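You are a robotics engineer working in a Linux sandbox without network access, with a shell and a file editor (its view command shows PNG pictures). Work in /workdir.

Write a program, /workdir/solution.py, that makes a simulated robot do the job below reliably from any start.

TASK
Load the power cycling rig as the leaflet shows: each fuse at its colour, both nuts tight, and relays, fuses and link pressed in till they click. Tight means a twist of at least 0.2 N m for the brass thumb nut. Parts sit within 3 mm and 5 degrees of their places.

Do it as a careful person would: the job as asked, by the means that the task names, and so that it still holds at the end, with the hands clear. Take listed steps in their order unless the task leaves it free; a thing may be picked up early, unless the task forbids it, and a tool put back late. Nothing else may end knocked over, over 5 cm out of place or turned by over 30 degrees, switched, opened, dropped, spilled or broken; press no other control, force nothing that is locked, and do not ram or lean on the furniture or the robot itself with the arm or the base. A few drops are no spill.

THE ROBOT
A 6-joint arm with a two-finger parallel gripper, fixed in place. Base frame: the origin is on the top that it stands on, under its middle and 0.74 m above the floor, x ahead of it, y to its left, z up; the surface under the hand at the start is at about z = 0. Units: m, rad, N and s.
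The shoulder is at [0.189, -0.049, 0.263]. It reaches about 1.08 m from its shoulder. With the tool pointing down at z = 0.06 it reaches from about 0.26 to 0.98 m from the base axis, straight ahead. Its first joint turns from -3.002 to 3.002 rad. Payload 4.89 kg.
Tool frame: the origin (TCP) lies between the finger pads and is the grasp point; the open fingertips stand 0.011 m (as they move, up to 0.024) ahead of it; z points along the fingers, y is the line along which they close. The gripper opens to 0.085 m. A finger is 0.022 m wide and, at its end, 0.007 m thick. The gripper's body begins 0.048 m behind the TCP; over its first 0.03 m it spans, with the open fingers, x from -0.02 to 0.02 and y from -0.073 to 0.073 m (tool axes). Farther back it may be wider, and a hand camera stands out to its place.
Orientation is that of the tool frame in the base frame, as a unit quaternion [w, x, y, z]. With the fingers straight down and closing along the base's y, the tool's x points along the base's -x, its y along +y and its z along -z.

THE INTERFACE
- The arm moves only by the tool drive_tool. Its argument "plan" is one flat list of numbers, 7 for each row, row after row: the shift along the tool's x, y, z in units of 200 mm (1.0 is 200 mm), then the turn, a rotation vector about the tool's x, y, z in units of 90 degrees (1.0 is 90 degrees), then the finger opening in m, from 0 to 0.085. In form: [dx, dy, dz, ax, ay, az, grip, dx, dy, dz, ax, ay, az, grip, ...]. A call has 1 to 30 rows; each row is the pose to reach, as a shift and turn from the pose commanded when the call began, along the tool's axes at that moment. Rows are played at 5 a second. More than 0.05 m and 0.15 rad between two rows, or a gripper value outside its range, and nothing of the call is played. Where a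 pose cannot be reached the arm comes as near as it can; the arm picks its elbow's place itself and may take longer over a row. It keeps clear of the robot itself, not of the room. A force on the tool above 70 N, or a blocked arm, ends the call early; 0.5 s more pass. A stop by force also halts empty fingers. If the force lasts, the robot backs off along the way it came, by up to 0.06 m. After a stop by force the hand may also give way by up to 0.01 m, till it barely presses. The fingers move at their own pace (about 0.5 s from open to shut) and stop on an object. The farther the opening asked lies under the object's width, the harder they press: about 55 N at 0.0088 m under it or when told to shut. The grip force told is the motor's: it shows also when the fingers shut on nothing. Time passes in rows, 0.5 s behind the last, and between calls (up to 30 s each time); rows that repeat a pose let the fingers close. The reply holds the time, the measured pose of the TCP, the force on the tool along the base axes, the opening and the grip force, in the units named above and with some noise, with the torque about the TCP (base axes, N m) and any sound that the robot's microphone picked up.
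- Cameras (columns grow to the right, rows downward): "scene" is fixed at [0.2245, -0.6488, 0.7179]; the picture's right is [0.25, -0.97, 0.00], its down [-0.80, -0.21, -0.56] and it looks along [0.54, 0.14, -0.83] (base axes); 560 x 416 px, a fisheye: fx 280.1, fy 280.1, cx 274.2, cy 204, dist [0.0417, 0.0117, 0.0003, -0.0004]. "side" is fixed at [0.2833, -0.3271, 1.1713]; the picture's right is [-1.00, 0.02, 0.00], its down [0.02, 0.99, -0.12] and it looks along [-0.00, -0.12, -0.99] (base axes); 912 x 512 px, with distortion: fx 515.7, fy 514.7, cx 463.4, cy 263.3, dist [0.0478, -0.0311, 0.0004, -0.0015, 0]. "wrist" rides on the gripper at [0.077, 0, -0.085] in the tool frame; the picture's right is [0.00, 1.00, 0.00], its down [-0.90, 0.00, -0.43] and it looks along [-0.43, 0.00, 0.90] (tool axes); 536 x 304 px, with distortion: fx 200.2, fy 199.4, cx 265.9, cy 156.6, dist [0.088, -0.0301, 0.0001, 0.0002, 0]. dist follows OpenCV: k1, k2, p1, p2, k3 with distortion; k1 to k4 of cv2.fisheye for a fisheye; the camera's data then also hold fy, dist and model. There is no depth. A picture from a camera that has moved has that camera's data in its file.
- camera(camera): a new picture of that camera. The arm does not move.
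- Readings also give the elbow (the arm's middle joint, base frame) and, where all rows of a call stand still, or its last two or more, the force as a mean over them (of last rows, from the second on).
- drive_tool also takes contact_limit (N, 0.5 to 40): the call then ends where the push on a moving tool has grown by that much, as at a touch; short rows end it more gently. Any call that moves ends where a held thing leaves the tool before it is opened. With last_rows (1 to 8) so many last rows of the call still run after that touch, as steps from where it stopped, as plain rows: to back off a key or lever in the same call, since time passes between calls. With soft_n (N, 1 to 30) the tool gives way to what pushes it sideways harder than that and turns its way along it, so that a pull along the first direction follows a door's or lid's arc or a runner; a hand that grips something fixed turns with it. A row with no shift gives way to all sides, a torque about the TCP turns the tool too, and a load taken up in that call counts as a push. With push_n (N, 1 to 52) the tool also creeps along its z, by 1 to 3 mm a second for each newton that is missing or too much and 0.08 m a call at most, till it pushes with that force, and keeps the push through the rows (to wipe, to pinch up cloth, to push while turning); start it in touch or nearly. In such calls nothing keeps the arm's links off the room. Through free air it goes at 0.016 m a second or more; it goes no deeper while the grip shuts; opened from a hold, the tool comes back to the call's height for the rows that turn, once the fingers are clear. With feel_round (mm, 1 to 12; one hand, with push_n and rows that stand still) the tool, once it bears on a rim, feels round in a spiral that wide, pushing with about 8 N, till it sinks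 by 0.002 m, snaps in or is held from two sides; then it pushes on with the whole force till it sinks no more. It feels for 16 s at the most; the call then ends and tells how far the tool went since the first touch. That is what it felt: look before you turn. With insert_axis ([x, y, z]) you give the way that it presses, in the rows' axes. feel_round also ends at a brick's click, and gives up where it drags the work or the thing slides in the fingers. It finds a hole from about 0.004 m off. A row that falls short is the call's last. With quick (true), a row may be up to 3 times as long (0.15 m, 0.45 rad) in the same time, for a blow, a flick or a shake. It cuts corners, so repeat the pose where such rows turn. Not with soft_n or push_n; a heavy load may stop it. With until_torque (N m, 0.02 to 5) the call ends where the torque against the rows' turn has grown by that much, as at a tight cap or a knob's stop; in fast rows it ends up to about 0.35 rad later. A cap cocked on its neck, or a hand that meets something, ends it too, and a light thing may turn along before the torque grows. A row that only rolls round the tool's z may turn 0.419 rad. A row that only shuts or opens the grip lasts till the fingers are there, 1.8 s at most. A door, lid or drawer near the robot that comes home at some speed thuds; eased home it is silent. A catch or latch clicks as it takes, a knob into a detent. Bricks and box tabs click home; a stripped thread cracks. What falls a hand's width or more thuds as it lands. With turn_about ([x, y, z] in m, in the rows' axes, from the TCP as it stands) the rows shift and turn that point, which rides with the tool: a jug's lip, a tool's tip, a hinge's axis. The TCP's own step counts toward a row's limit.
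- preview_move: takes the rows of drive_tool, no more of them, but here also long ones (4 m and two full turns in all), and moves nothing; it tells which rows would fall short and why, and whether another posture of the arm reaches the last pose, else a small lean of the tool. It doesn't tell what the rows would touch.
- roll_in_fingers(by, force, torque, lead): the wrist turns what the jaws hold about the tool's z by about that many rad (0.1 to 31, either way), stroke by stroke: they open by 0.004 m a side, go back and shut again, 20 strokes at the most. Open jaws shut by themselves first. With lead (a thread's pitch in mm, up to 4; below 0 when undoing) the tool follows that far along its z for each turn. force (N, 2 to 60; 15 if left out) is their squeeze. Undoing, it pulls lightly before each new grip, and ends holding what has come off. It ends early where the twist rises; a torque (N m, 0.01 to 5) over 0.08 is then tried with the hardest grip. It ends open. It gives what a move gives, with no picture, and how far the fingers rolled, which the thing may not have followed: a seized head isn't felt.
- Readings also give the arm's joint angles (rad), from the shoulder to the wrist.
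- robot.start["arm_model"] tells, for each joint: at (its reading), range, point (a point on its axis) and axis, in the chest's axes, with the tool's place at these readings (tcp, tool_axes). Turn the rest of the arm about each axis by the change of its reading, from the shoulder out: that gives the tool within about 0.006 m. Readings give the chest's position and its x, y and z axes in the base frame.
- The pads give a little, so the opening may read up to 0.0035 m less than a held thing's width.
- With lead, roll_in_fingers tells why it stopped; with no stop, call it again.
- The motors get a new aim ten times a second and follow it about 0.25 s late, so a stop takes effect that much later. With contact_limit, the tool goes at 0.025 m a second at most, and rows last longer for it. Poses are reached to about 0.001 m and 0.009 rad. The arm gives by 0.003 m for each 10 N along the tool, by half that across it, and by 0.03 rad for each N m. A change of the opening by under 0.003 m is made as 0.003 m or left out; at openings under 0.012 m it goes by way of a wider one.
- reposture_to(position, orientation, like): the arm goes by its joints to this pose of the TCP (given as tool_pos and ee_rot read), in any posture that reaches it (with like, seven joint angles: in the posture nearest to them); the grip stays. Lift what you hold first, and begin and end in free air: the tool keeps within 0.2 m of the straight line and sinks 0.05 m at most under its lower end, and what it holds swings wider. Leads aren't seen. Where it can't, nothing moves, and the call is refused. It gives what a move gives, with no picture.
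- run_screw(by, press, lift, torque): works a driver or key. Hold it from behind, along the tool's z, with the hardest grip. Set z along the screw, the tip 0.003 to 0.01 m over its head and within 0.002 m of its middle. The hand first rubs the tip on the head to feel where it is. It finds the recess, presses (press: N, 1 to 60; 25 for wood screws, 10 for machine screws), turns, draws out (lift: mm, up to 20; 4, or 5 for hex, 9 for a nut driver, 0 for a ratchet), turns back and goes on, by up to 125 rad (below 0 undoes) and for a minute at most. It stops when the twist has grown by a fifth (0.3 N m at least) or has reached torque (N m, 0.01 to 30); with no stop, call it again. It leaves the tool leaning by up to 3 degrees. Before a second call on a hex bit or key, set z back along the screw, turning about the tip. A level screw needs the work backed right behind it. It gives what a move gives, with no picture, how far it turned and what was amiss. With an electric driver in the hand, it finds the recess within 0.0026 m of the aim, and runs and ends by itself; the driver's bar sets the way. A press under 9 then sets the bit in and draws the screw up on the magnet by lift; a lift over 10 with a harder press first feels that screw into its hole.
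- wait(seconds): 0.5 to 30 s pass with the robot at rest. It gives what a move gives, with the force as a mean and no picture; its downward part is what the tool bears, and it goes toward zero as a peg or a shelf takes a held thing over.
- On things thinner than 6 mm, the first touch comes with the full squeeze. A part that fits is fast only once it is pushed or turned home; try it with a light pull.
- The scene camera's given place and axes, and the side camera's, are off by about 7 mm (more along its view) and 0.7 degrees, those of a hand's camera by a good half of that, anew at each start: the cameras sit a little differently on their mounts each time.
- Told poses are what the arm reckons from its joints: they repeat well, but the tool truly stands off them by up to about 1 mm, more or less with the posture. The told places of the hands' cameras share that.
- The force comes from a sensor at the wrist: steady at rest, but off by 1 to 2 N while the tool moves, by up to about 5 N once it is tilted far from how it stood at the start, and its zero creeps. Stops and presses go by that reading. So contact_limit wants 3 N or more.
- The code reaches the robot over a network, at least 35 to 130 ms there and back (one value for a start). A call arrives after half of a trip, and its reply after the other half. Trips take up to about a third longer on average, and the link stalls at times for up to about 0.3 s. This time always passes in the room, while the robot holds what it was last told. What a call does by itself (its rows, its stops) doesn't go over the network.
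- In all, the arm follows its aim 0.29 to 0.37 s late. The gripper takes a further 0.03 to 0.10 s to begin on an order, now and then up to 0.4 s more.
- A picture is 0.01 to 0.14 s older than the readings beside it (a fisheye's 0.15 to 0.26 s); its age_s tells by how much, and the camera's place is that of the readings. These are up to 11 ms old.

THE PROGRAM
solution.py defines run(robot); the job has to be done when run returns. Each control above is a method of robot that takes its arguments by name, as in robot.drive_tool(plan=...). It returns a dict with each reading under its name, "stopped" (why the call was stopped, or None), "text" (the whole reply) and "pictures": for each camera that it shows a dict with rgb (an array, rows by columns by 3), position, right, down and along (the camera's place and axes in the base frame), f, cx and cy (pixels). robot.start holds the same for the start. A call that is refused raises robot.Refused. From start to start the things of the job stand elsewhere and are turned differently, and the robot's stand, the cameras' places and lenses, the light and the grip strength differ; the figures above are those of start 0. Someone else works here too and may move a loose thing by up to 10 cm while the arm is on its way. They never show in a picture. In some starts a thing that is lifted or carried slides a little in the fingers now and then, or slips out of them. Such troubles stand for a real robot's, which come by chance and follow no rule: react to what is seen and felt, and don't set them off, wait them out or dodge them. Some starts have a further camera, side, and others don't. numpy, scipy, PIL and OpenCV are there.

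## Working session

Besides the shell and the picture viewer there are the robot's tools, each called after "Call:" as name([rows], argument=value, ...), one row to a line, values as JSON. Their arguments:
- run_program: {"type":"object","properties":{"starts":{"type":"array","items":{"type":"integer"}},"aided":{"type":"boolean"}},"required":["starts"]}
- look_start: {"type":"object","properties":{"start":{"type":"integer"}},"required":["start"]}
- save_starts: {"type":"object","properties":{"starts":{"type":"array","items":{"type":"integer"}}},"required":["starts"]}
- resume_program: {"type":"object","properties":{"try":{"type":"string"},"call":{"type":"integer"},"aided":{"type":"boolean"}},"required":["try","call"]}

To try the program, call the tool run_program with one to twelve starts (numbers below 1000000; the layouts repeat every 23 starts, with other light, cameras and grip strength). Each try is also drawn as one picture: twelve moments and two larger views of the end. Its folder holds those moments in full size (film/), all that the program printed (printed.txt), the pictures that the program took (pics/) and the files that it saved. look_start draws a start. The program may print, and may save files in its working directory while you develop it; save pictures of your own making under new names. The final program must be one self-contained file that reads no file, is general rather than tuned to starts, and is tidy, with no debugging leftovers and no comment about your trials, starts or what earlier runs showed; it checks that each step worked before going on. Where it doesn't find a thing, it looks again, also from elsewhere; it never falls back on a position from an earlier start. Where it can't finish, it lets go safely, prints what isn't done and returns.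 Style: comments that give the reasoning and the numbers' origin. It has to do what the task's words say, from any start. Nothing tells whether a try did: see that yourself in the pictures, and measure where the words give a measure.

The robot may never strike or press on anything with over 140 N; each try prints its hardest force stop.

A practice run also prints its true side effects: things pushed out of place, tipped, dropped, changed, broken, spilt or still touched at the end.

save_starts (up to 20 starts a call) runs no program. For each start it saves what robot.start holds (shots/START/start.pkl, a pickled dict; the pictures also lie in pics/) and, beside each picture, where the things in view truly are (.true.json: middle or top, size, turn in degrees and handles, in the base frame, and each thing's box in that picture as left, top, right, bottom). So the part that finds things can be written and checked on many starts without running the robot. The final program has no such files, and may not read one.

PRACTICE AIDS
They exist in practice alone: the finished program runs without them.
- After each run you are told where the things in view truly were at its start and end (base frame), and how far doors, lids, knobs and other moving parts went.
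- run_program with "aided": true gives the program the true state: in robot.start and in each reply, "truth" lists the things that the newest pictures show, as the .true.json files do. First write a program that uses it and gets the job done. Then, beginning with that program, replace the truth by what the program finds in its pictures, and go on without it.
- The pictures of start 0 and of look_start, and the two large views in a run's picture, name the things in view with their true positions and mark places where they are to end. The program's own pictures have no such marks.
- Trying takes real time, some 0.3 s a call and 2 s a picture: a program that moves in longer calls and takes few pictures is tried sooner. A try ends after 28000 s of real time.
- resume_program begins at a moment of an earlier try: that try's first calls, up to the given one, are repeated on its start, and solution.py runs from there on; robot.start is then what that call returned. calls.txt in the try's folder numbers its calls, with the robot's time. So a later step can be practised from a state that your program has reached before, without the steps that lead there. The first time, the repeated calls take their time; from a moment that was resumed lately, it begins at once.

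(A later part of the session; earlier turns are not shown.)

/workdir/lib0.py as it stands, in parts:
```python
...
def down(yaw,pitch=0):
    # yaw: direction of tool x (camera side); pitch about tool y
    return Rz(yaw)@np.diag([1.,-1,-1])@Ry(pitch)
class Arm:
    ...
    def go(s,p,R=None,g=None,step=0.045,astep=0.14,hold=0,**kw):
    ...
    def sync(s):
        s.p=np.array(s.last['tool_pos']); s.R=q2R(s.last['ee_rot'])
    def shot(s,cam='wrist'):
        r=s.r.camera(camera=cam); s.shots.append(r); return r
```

View /workdir/v/a.png

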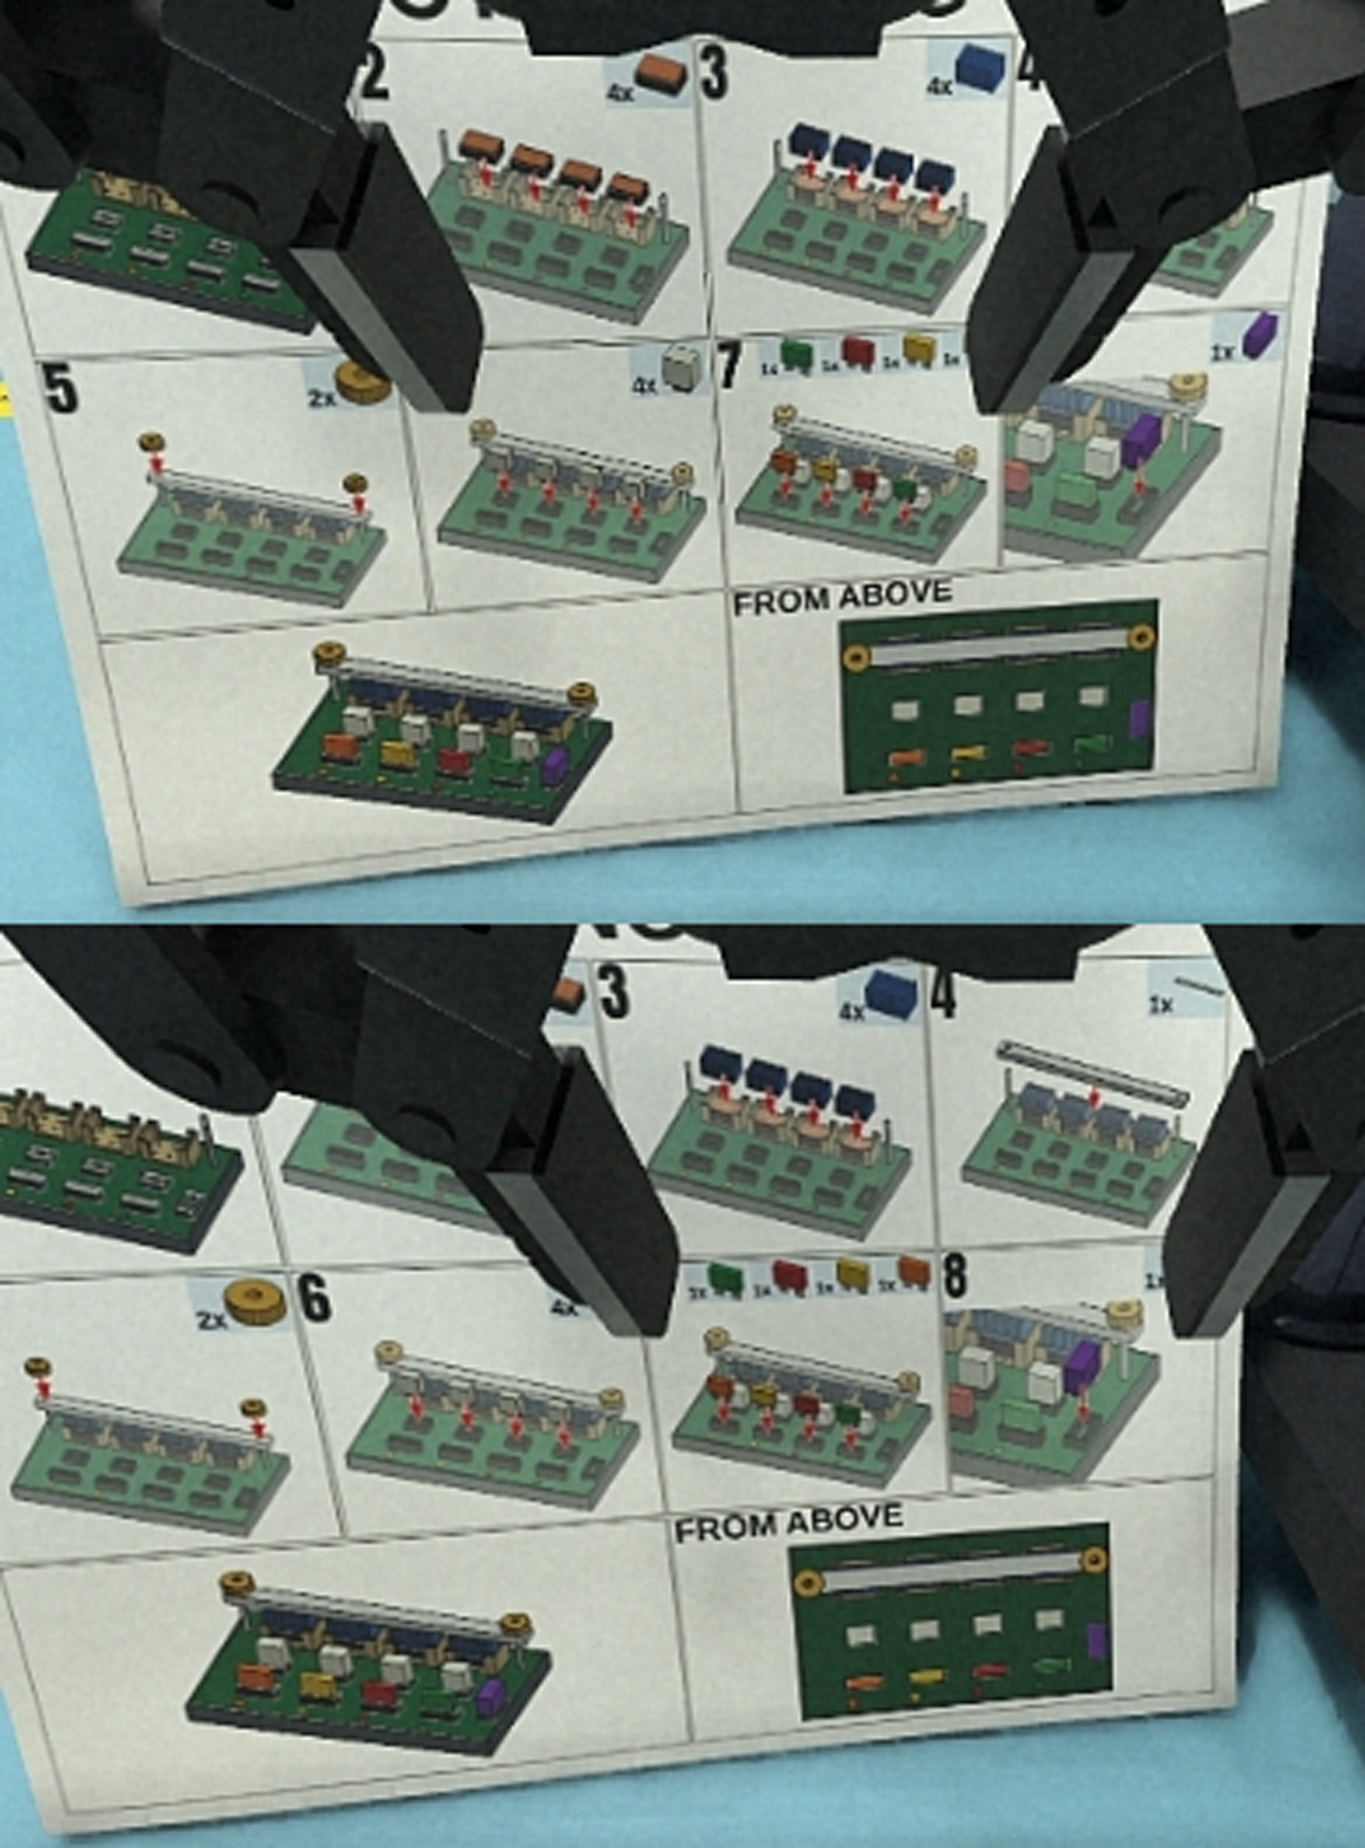

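View /workdir/runs/004_start0/film.png

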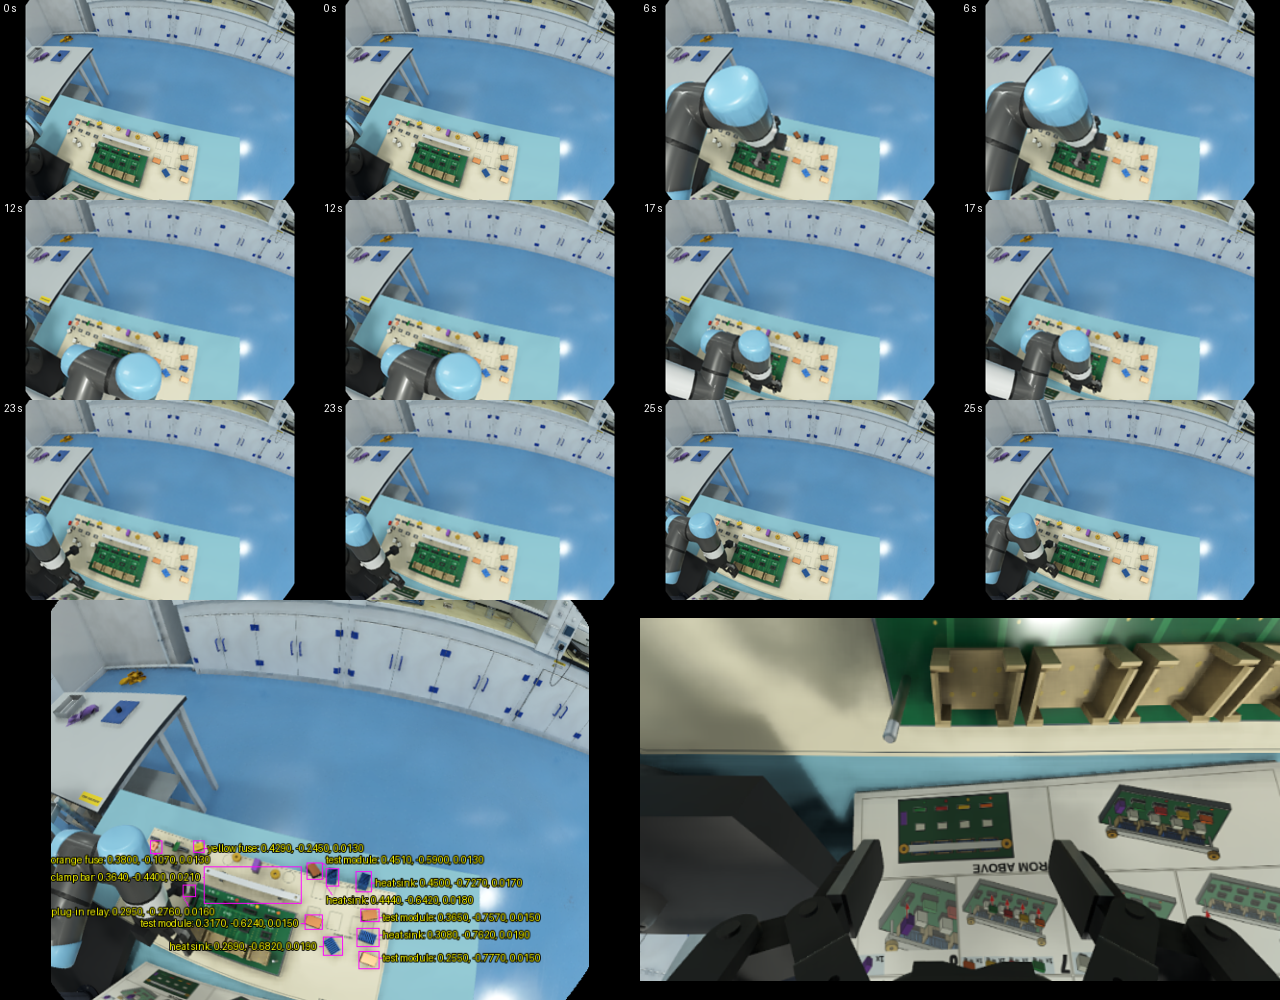

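```bash
cd /workdir; cat > solution.py <<'EOF'
import sys,os
sys.path.insert(0,'/workdir')
from lib0 import *
def run(robot):
    a=Arm(robot)
    def look(p,yaw,pitch=0):
        r=a.go(p,down(yaw,pitch),hold=2); 
        if 'reach' in r['text']: print(p,yaw,r['text']); a.sync()
        s=a.shot(); s['read']={k:v for k,v in r.items() if k!='pictures'}
    a.go([0.30,-0.65,0.32],down(180))
    for y in (-0.65,-0.44,-0.2): look([0.36,y,0.2],180,15)
    for x in (0.47,0.39):
        for y in (-0.08,-0.17,-0.26,-0.36,-0.47,-0.6,-0.72)[::1 if x>0.4 else -1]: look([x,y,0.055],180,0)
    for y in (-0.35,-0.44,-0.53): look([0.34,y,0.06],180,0)
    a.go([0.3,-0.53,0.11])
    for y in (-0.53,-0.44,-0.35): look([0.27,y,0.1],180,0)
    for y in (-0.33,-0.44,-0.55): look([0.25,y,0.1],90,0)
    for y in (-0.55,-0.44,-0.33): look([0.23,y,0.1],0,-10)
    for y in (-0.1,-0.2,-0.3,-0.4,-0.5): look([0.36,y,0.065],30,-10)
    pickle.dump(a.shots,open('shots.pkl','wb'))
EOF
cat > mont.py <<'EOF'
import sys,pickle,numpy as np,cv2
def mont(ims,cols,out='v/a.png',scale=1,labels=None):
    ims=[cv2.resize(i,None,fx=scale,fy=scale,interpolation=cv2.INTER_CUBIC) if scale!=1 else i.copy() for i in ims]
    for k,i in enumerate(ims): cv2.putText(i,str(labels[k] if labels is not None else k),(4,20),0,0.7,(255,0,0),2)
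    while len(ims)%cols: ims.append(np.zeros_like(ims[0]))
    cv2.imwrite(out,np.vstack([np.hstack(ims[r:r+cols]) for r in range(0,len(ims),cols)])[:,:,::-1])
if __name__=='__main__':
    S=pickle.load(open(sys.argv[1],'rb')); idx=eval(sys.argv[2])
    mont([list(S[i]['pictures'].values())[0]['rgb'] for i in idx],int(sys.argv[3]),scale=float(sys.argv[4]) if len(sys.argv)>4 else 1,labels=list(idx))
EOF
```

```text
(no output)
```

Call:
run_program(starts=[0])

```text
start 0: the program ran to its end; ended at 75 s after 70 calls; force stops 0; side effects: none; picture: runs/005_start0/film.png
truly, at the start (base frame, m): test module middle [0.255, -0.777, 0.015], turned -100.0 degrees; heat sink middle [0.269, -0.682, 0.019], turned 45.0 degrees; test module middle [0.317, -0.624, 0.015], turned 83.0 degrees; heat sink middle [0.308, -0.762, 0.019], turned 80.0 degrees; test module middle [0.451, -0.59, 0.013], turned 46.0 degrees; heat sink middle [0.45, -0.727, 0.017], turned 171.0 degrees; test module middle [0.365, -0.757, 0.015], turned 109.0 degrees; heat sink middle [0.444, -0.642, 0.018], turned -174.0 degrees; clamp bar middle [0.364, -0.44, 0.021], turned 90.0 degrees; plug-in relay middle [0.295, -0.276, 0.016], turned -165.0 degrees; orange fuse middle [0.38, -0.107, 0.013], turned 176.0 degrees; plug-in relay middle [0.267, -0.187, 0.016], turned -45.0 degrees; yellow fuse middle [0.429, -0.245, 0.013], turned -54.0 degrees; plug-in relay middle [0.278, -0.147, 0.016], turned -82.0 degrees; red fuse middle [0.367, -0.05, 0.01], turned -161.0 degrees; plug-in relay middle [0.316, -0.08, 0.016], turned -141.0 degrees
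truly, at the end (base frame, m): test module middle [0.255, -0.777, 0.015], turned -100.0 degrees; heat sink middle [0.269, -0.682, 0.019], turned 45.0 degrees; test module middle [0.317, -0.624, 0.015], turned 83.0 degrees; heat sink middle [0.308, -0.762, 0.019], turned 80.0 degrees; test module middle [0.451, -0.59, 0.013], turned 46.0 degrees; heat sink middle [0.45, -0.727, 0.017], turned 171.0 degrees; test module middle [0.365, -0.757, 0.015], turned 109.0 degrees; heat sink middle [0.444, -0.642, 0.018], turned -174.0 degrees; clamp bar middle [0.364, -0.44, 0.021], turned 90.0 degrees; plug-in relay middle [0.306, -0.222, 0.016], turned -165.0 degrees; orange fuse middle [0.38, -0.107, 0.013], turned 176.0 degrees; plug-in relay middle [0.267, -0.187, 0.016], turned -45.0 degrees; yellow fuse middle [0.429, -0.245, 0.013], turned -54.0 degrees; plug-in relay middle [0.278, -0.147, 0.016], turned -82.0 degrees; red fuse middle [0.367, -0.05, 0.01], turned -161.0 degrees; plug-in relay middle [0.316, -0.08, 0.016], turned -141.0 degrees
```

```bash
cd /workdir; python3 mont.py runs/005_start0/shots.pkl "range(0,12)" 3; cp v/a.png v/b.png;  python3 mont.py runs/005_start0/shots.pkl "[12,13,14,15,16,17,18,19,21,23,24,27]" 3
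```

```text
(no output)
```

View /workdir/v/b.png

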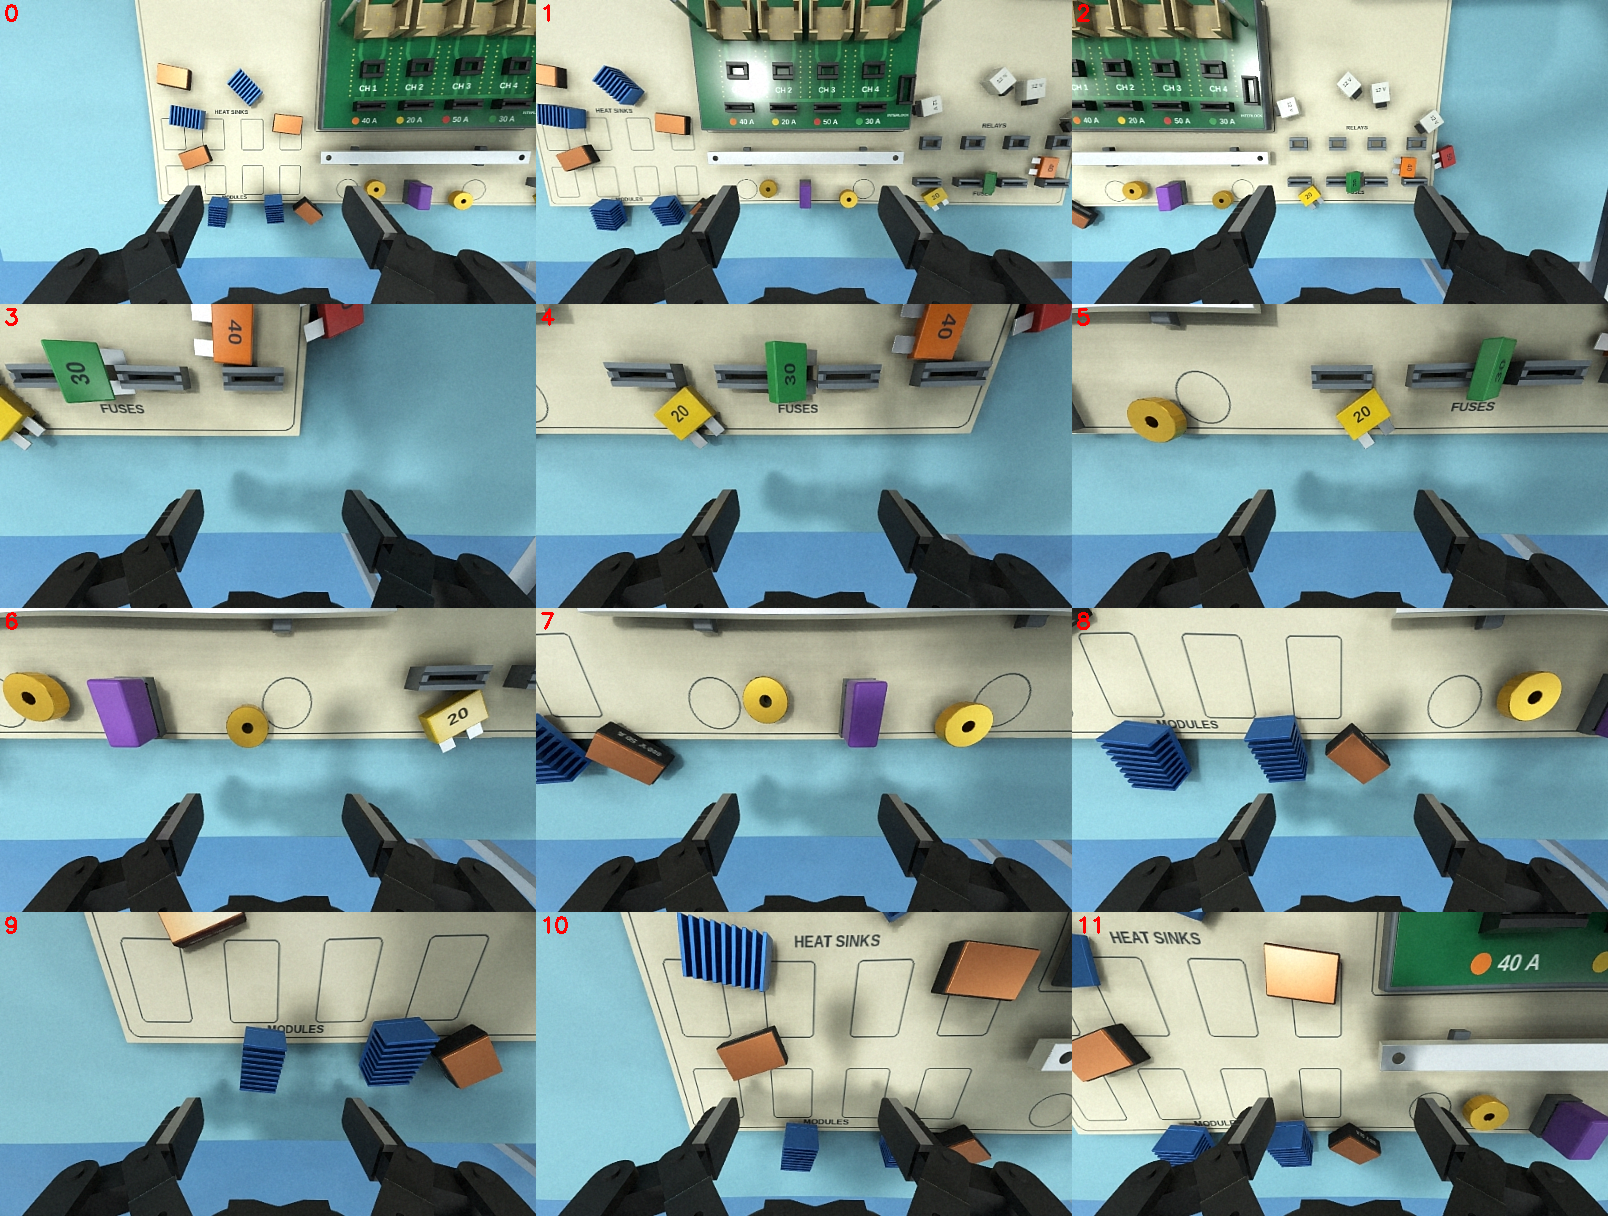

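View /workdir/v/a.png

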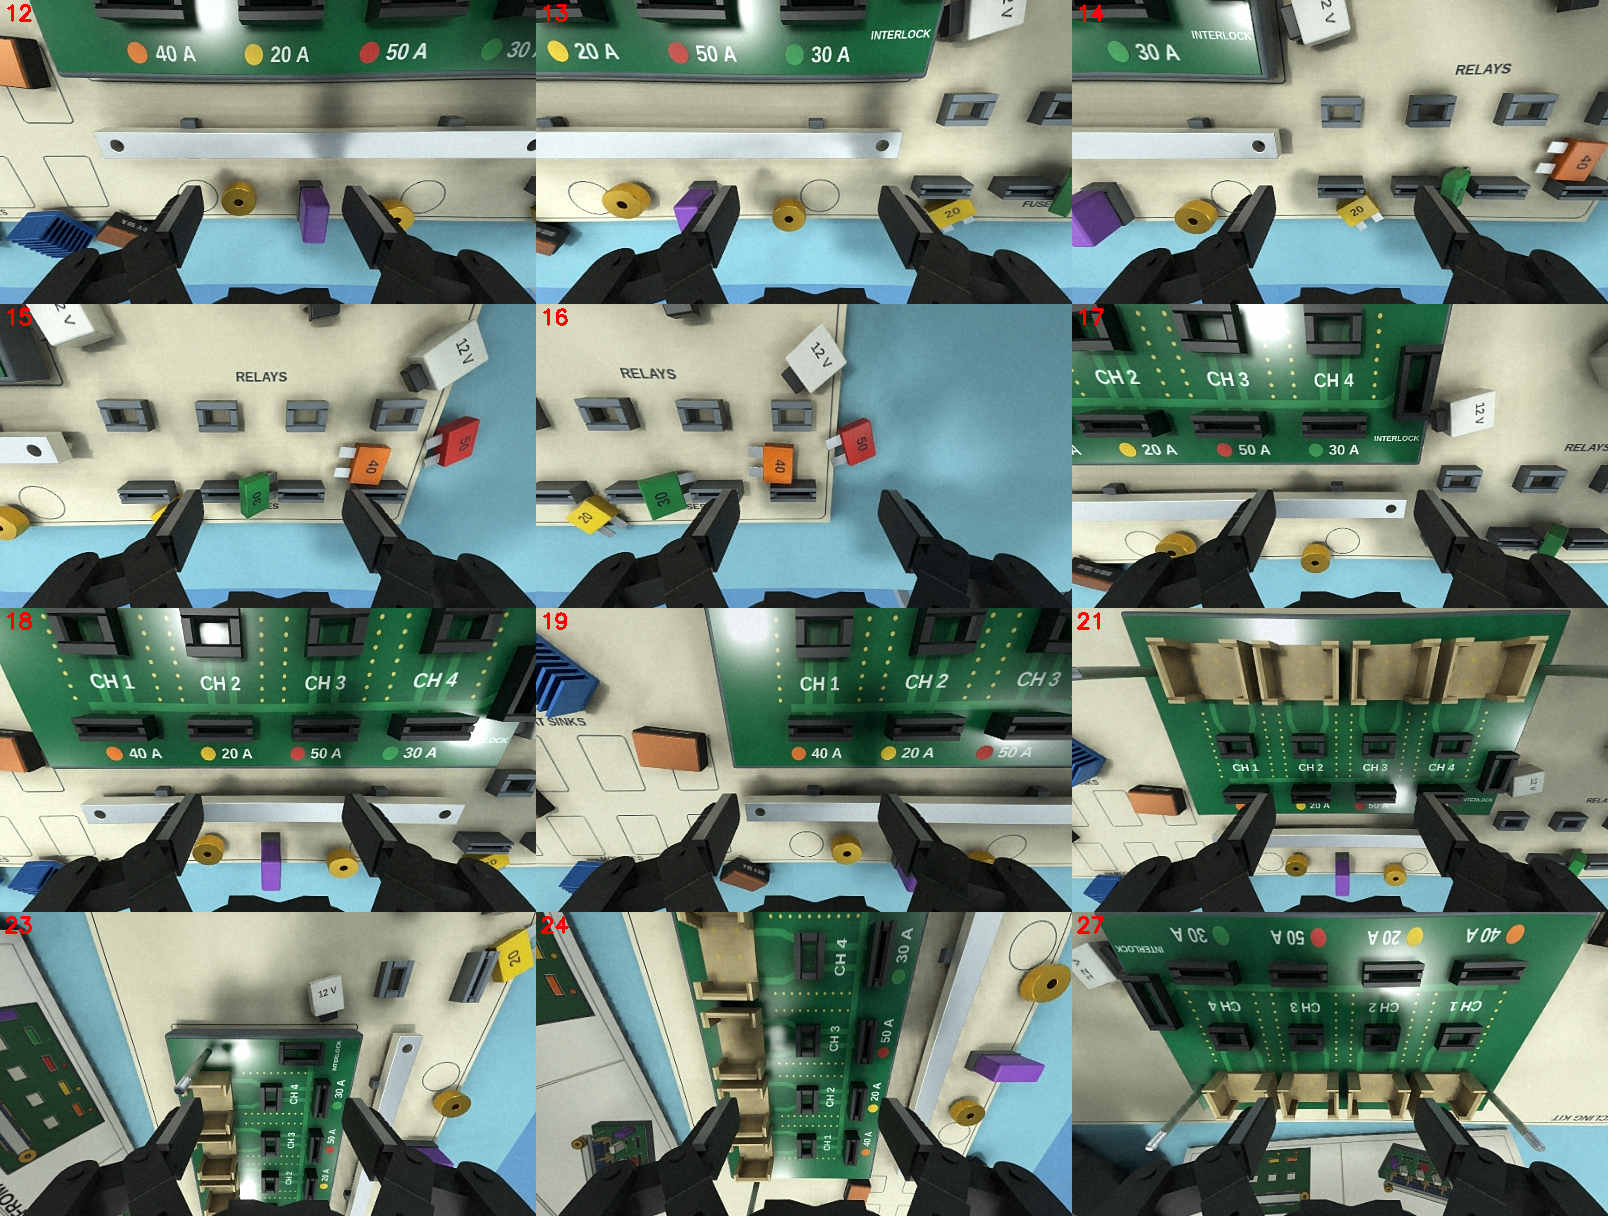

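```bash
cd /workdir; cat > rect.py <<'EOF'
import pickle,json,numpy as np,cv2
from mont import mont
def proj(c,P):
    R=np.array([c['right'],c['down'],c['along']]); X=(P-c['position'])@R.T
    x=X[...,0]/X[...,2]; y=X[...,1]/X[...,2]; k1,k2,p1,p2,k3=c['dist']; r=x*x+y*y; s=1+k1*r+k2*r*r+k3*r**3
    return np.stack([c['f']*(x*s+2*p1*x*y+p2*(r+2*x*x))+c['cx'],c['fy']*(y*s+p1*(r+2*y*y)+2*p2*x*y)+c['cy']],-1)
def truth(s):
    T={}
    for c in ['side','scene','wrist']:
        for t in json.load(open(f'/workdir/shots/{s}/pics/000_{c}.true.json'))['things']:
            T[(t['name'],tuple(t['centre']))]=t
    return list(T.values())
if __name__=='__main__':
    ims=[]
    for s in range(23):
        d=pickle.load(open(f'shots/{s}/start.pkl','rb')); c=d['pictures']['side']
        T=truth(s); b=[t for t in T if t['name']=='clamp bar'][0]['centre']
        r=[np.hypot(*t['centre'][:2]) for t in T]; print(s,b,round(min(r),3),round(max(r),3),np.round(np.min([t['centre'] for t in T],0)-b,3)[:2],np.round(np.max([t['centre'] for t in T],0)-b,3)[:2])
        X,Y=np.meshgrid(np.arange(-0.25,0.14,0.0014),np.arange(-0.44,0.44,0.0014),indexing='ij')
        uv=proj(c,np.stack([X+b[0],Y+b[1],0*X+0.018],-1)).astype(np.float32)
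        ims.append(cv2.remap(c['rgb'],uv[...,0],uv[...,1],cv2.INTER_CUBIC))
    mont(ims[12:],3,'v/a.png',labels=range(12,23))
EOF
python3 rect.py
```

```text
0 [0.364, -0.44, 0.021] 0.314 0.855 [-0.109 -0.337] [0.087 0.39 ]
1 [0.464, -0.54, 0.021] 0.449 1.023 [-0.125 -0.389] [0.086 0.39 ]
2 [0.364, -0.49, 0.021] 0.298 0.964 [-0.107 -0.371] [0.085 0.351]
3 [0.414, -0.49, 0.021] 0.429 0.929 [-0.13  -0.379] [0.089 0.351]
4 [0.414, -0.39, 0.021] 0.312 0.875 [-0.118 -0.36 ] [0.087 0.372]
5 [0.464, -0.54, 0.021] 0.408 1.07 [-0.12  -0.386] [0.085 0.393]
6 [0.414, -0.54, 0.021] 0.419 1.034 [-0.102 -0.384] [0.07  0.392]
7 [0.364, -0.39, 0.021] 0.268 0.852 [-0.126 -0.394] [0.088 0.371]
8 [0.364, -0.44, 0.021] 0.31 0.925 [-0.127 -0.379] [0.089 0.404]
9 [0.414, -0.44, 0.021] 0.347 0.913 [-0.129 -0.388] [0.061 0.359]
10 [0.314, -0.54, 0.021] 0.293 1.014 [-0.131 -0.393] [0.084 0.384]
11 [0.364, -0.49, 0.021] 0.356 0.89 [-0.127 -0.368] [0.083 0.391]
12 [0.364, -0.49, 0.021] 0.308 0.947 [-0.109 -0.388] [0.089 0.372]
13 [0.514, -0.39, 0.021] 0.459 0.956 [-0.107 -0.378] [0.077 0.374]
14 [0.464, -0.54, 0.021] 0.442 1.023 [-0.123 -0.375] [0.087 0.396]
15 [0.314, -0.49, 0.021] 0.247 0.909 [-0.121 -0.375] [0.088 0.391]
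16 [0.364, -0.44, 0.021] 0.326 0.932 [-0.096 -0.392] [0.086 0.367]
17 [0.364, -0.49, 0.021] 0.293 0.912 [-0.131 -0.375] [0.088 0.36 ]
18 [0.364, -0.44, 0.021] 0.309 0.908 [-0.1   -0.371] [0.088 0.392]
19 [0.414, -0.54, 0.021] 0.412 1.035 [-0.115 -0.391] [0.081 0.349]
20 [0.364, -0.54, 0.021] 0.363 1.002 [-0.13  -0.379] [0.084 0.397]
21 [0.414, -0.54, 0.021] 0.381 1.042 [-0.126 -0.387] [0.072 0.375]
22 [0.414, -0.54, 0.021] 0.355 1.005 [-0.126 -0.36 ] [0.092 0.377]
```

View /workdir/v/a.png

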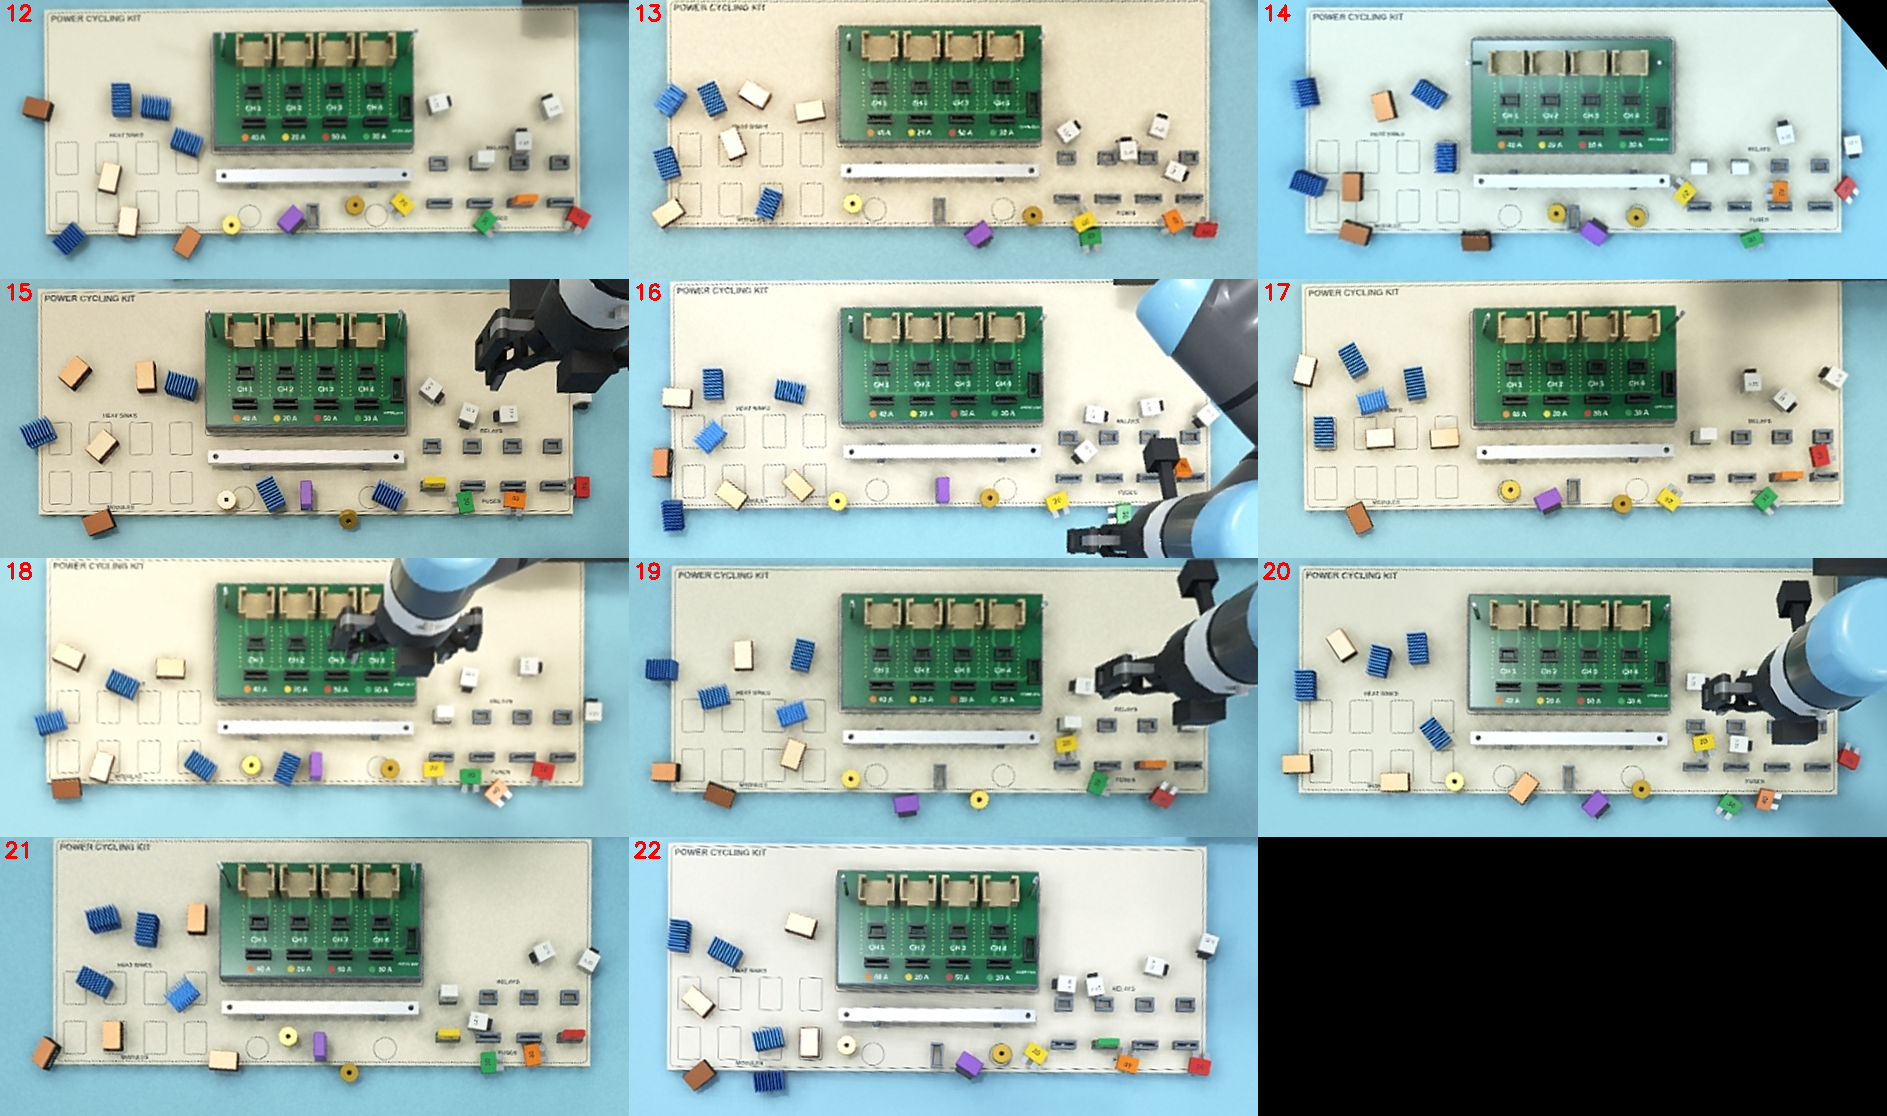

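```bash
cd /workdir
cat > ba0.py <<'EOF'
import pickle,numpy as np,cv2,sys
from scipy.optimize import least_squares
from scipy.spatial.transform import Rotation as Rot
np.set_printoptions(precision=4,suppress=True,linewidth=200)
S=pickle.load(open('runs/005_start0/shots.pkl','rb'))
C=[s['pictures']['wrist'] for s in S]
def pose(c,e):
    R=np.array([c['right'],c['down'],c['along']]).T
    u,_,v=np.linalg.svd(R); R=u@v
    return R@Rot.from_rotvec(e[3:6]).as_matrix(), c['position']+R@e[:3]
def proj(c,e,P):
    R,p=pose(c,e); X=(P-p)@R
    x=X[...,0]/X[...,2]; y=X[...,1]/X[...,2]; k1,k2,p1,p2,k3=c['dist']; r=x*x+y*y; s=1+k1*r+k2*r*r+k3*r**3
    k=e[6:] if len(e)>6 else np.zeros(4)
    s=s+k[3]*r
    uv=np.stack([(c['f']*(1+k[0]))*(x*s+2*p1*x*y+p2*(r+2*x*x))+c['cx']+k[1],(c['fy']*(1+k[0]))*(y*s+p1*(r+2*y*y)+2*p2*x*y)+c['cy']+k[2]],-1)
    uv[(X[...,2]<0.01)|(r>2.6)]=-1e3
    return uv
def ray(c,e,uv):
    k=e[6:] if len(e)>6 else np.zeros(4)
    K=np.array([[c['f']*(1+k[0]),0,c['cx']+k[1]],[0,c['fy']*(1+k[0]),c['cy']+k[2]],[0,0,1]])
    d=c['dist'].copy(); d[0]+=k[3]
    n=cv2.undistortPointsIter(uv.reshape(-1,1,2).astype(np.float64),K,d,None,None,(3,30,1e-9))[:,0]
    R,p=pose(c,e); D=np.c_[n,np.ones(len(n))]@R.T
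    return p,D/np.linalg.norm(D,axis=1)[:,None]
def ortho(c,e,z,x0,x1,y0,y1,res):
    X,Y=np.meshgrid(np.arange(x0,x1,res),np.arange(y0,y1,res),indexing='ij')
    uv=proj(c,e,np.stack([X,Y,0*X+z],-1)).astype(np.float32)
    return cv2.remap(c['rgb'],uv[...,0],uv[...,1],cv2.INTER_CUBIC),uv
if __name__=='__main__':
    e=np.zeros(10); sift=cv2.SIFT_create(contrastThreshold=0.03)
    F=[]
    for c in C:
        im,uv=ortho(c,e,0.02,0.1,0.5,-0.85,0,0.0006)
        m=((uv[...,0]>4)&(uv[...,0]<531)&(uv[...,1]>4)&((uv[...,1]<178)|((uv[...,0]>210)&(uv[...,0]<338)&(uv[...,1]<240)))).astype(np.uint8)
        m=cv2.erode(m,np.ones((11,11)))
        kp,de=sift.detectAndCompute(cv2.cvtColor(im,cv2.COLOR_RGB2GRAY),m)
        kp=[k for k in kp if k.size<9]
        for k in kp:k.angle=0
        kp,de=sift.compute(cv2.cvtColor(im,cv2.COLOR_RGB2GRAY),kp)
        p=np.array([k.pt for k in kp])-0.25
        P=np.c_[0.1+p[:,1]*0.0006,-0.85+p[:,0]*0.0006,0.02+0*p[:,0]]
        F.append((P,proj(c,e,P),de))
    M=[]
    for i in range(len(C)):
        for j in range(i):
            D=np.linalg.norm(F[i][0][:,None]-F[j][0][None],axis=2)
            d=np.sqrt(np.maximum((F[i][2]**2).sum(1)[:,None]+(F[j][2]**2).sum(1)[None]-2*F[i][2]@F[j][2].T,0)); d[D>0.025]=1e4
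            k=d.argmin(1); b=d.min(1); d2=np.sort(d,1)[:,1]
            ok=(b<160)&(b<0.7*d2)
            if ok.sum()>8 and np.linalg.norm(C[i]['position']-C[j]['position'])>0.02: M.append((i,j,F[i][1][ok],F[j][1][k[ok]]))
    print(len(M),sum(len(m[2]) for m in M))
    def res(e,zz=None):
        out=[];Z=[]
        for i,j,a,b in M:
            p,d=ray(C[i],e,a); q,g=ray(C[j],e,b)
            n=np.cross(d,g); nn=np.linalg.norm(n,axis=1)
            t=(np.cross(q-p,g)*n).sum(1)/nn**2
            out.append((n@(q-p))/nn*1000); Z.append(p[2]+t*d[:,2])
        out=np.concatenate(out);Z=np.concatenate(Z)
        if zz is None: return out,Z
        return np.r_[out,((Z-zz[1])*1000*0.5)[zz[0]]]
    f=least_squares(lambda x:res(np.r_[x,0,0,0,0])[0],np.zeros(6),loss='cauchy',f_scale=0.3,x_scale=1e-3)
    e=np.r_[f.x,0,0,0,0]; r,Z=res(e); print(e,np.median(abs(r)))
    h,b=np.histogram(Z,np.arange(-0.005,0.04,0.0005)); print([(round(x*1000,1),int(n)) for x,n in zip(b,h) if n>20])
    f=least_squares(lambda x:res(x)[0],e,loss='cauchy',f_scale=0.3,x_scale=[1e-3]*7+[1,1,1e-2])
    r,Z=res(f.x); print(f.x,np.median(abs(r)))
    h,b=np.histogram(Z,np.arange(-0.005,0.04,0.0005)); print([(round(x*1000,1),int(n)) for x,n in zip(b,h) if n>20])
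    np.save('e0.npy',e)
EOF
time python3 ba0.py | sed 's/np.float64//g'
```

```text
116 2340
[-0.0035  0.0042 -0.0039  0.0037 -0.0034 -0.0002  0.      0.      0.      0.    ] 0.18459015785053953
[((30.0), 23), ((30.5), 89), ((31.0), 745), ((31.5), 654), ((32.0), 94)]
[-0.0036  0.0043 -0.0042  0.0032 -0.0036 -0.0003  0.0009 -0.1558  0.2144  0.0002] 0.18244863894005464
[((30.5), 49), ((31.0), 514), ((31.5), 886), ((32.0), 135), ((32.5), 29)]
real	0m28.294s
user	0m38.337s
sys	0m0.920s
```

```bash
cd /workdir; cat > orth.py <<'EOF'
from ba0 import *
e=np.load('e0.npy')
B=np.array([0.364,-0.44])
def grid(i,z,x0,x1,y0,y1,res,step=0.01,gamma=0.7):
    im,uv=ortho(C[i],e,z,x0+B[0],x1+B[0],y0+B[1],y1+B[1],res)
    im=(255*(im/255.)**gamma).astype(np.uint8)
    for x in np.arange(np.ceil(x0/step)*step,x1,step):
        r=int(round((x-x0)/res)); im[r,::4]=(255,0,0); cv2.putText(im,'%d'%round(x*1000),(0,r-2),0,0.4,(255,255,0),1)
    for y in np.arange(np.ceil(y0/step)*step,y1,step):
        r=int(round((y-y0)/res)); im[::4,r]=(255,0,0); cv2.putText(im,'%d'%round(y*1000),(r+1,10),0,0.4,(255,255,0),1)
    return im
def save(ims,f='v/a.png'):
    W=max(i.shape[1] for i in ims)
    cv2.imwrite(f,np.vstack([np.pad(i,((0,4),(0,W-i.shape[1]),(0,0))) for i in ims])[:,:,::-1])
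if __name__=='__main__':
    save([grid(21,0.0315,-0.21,-0.02,-0.16,0.16,0.0002),grid(18,0.0315,-0.13,0.02,-0.16,0.16,0.0002)])
EOF
python3 orth.py
```

```text
(no output)
```

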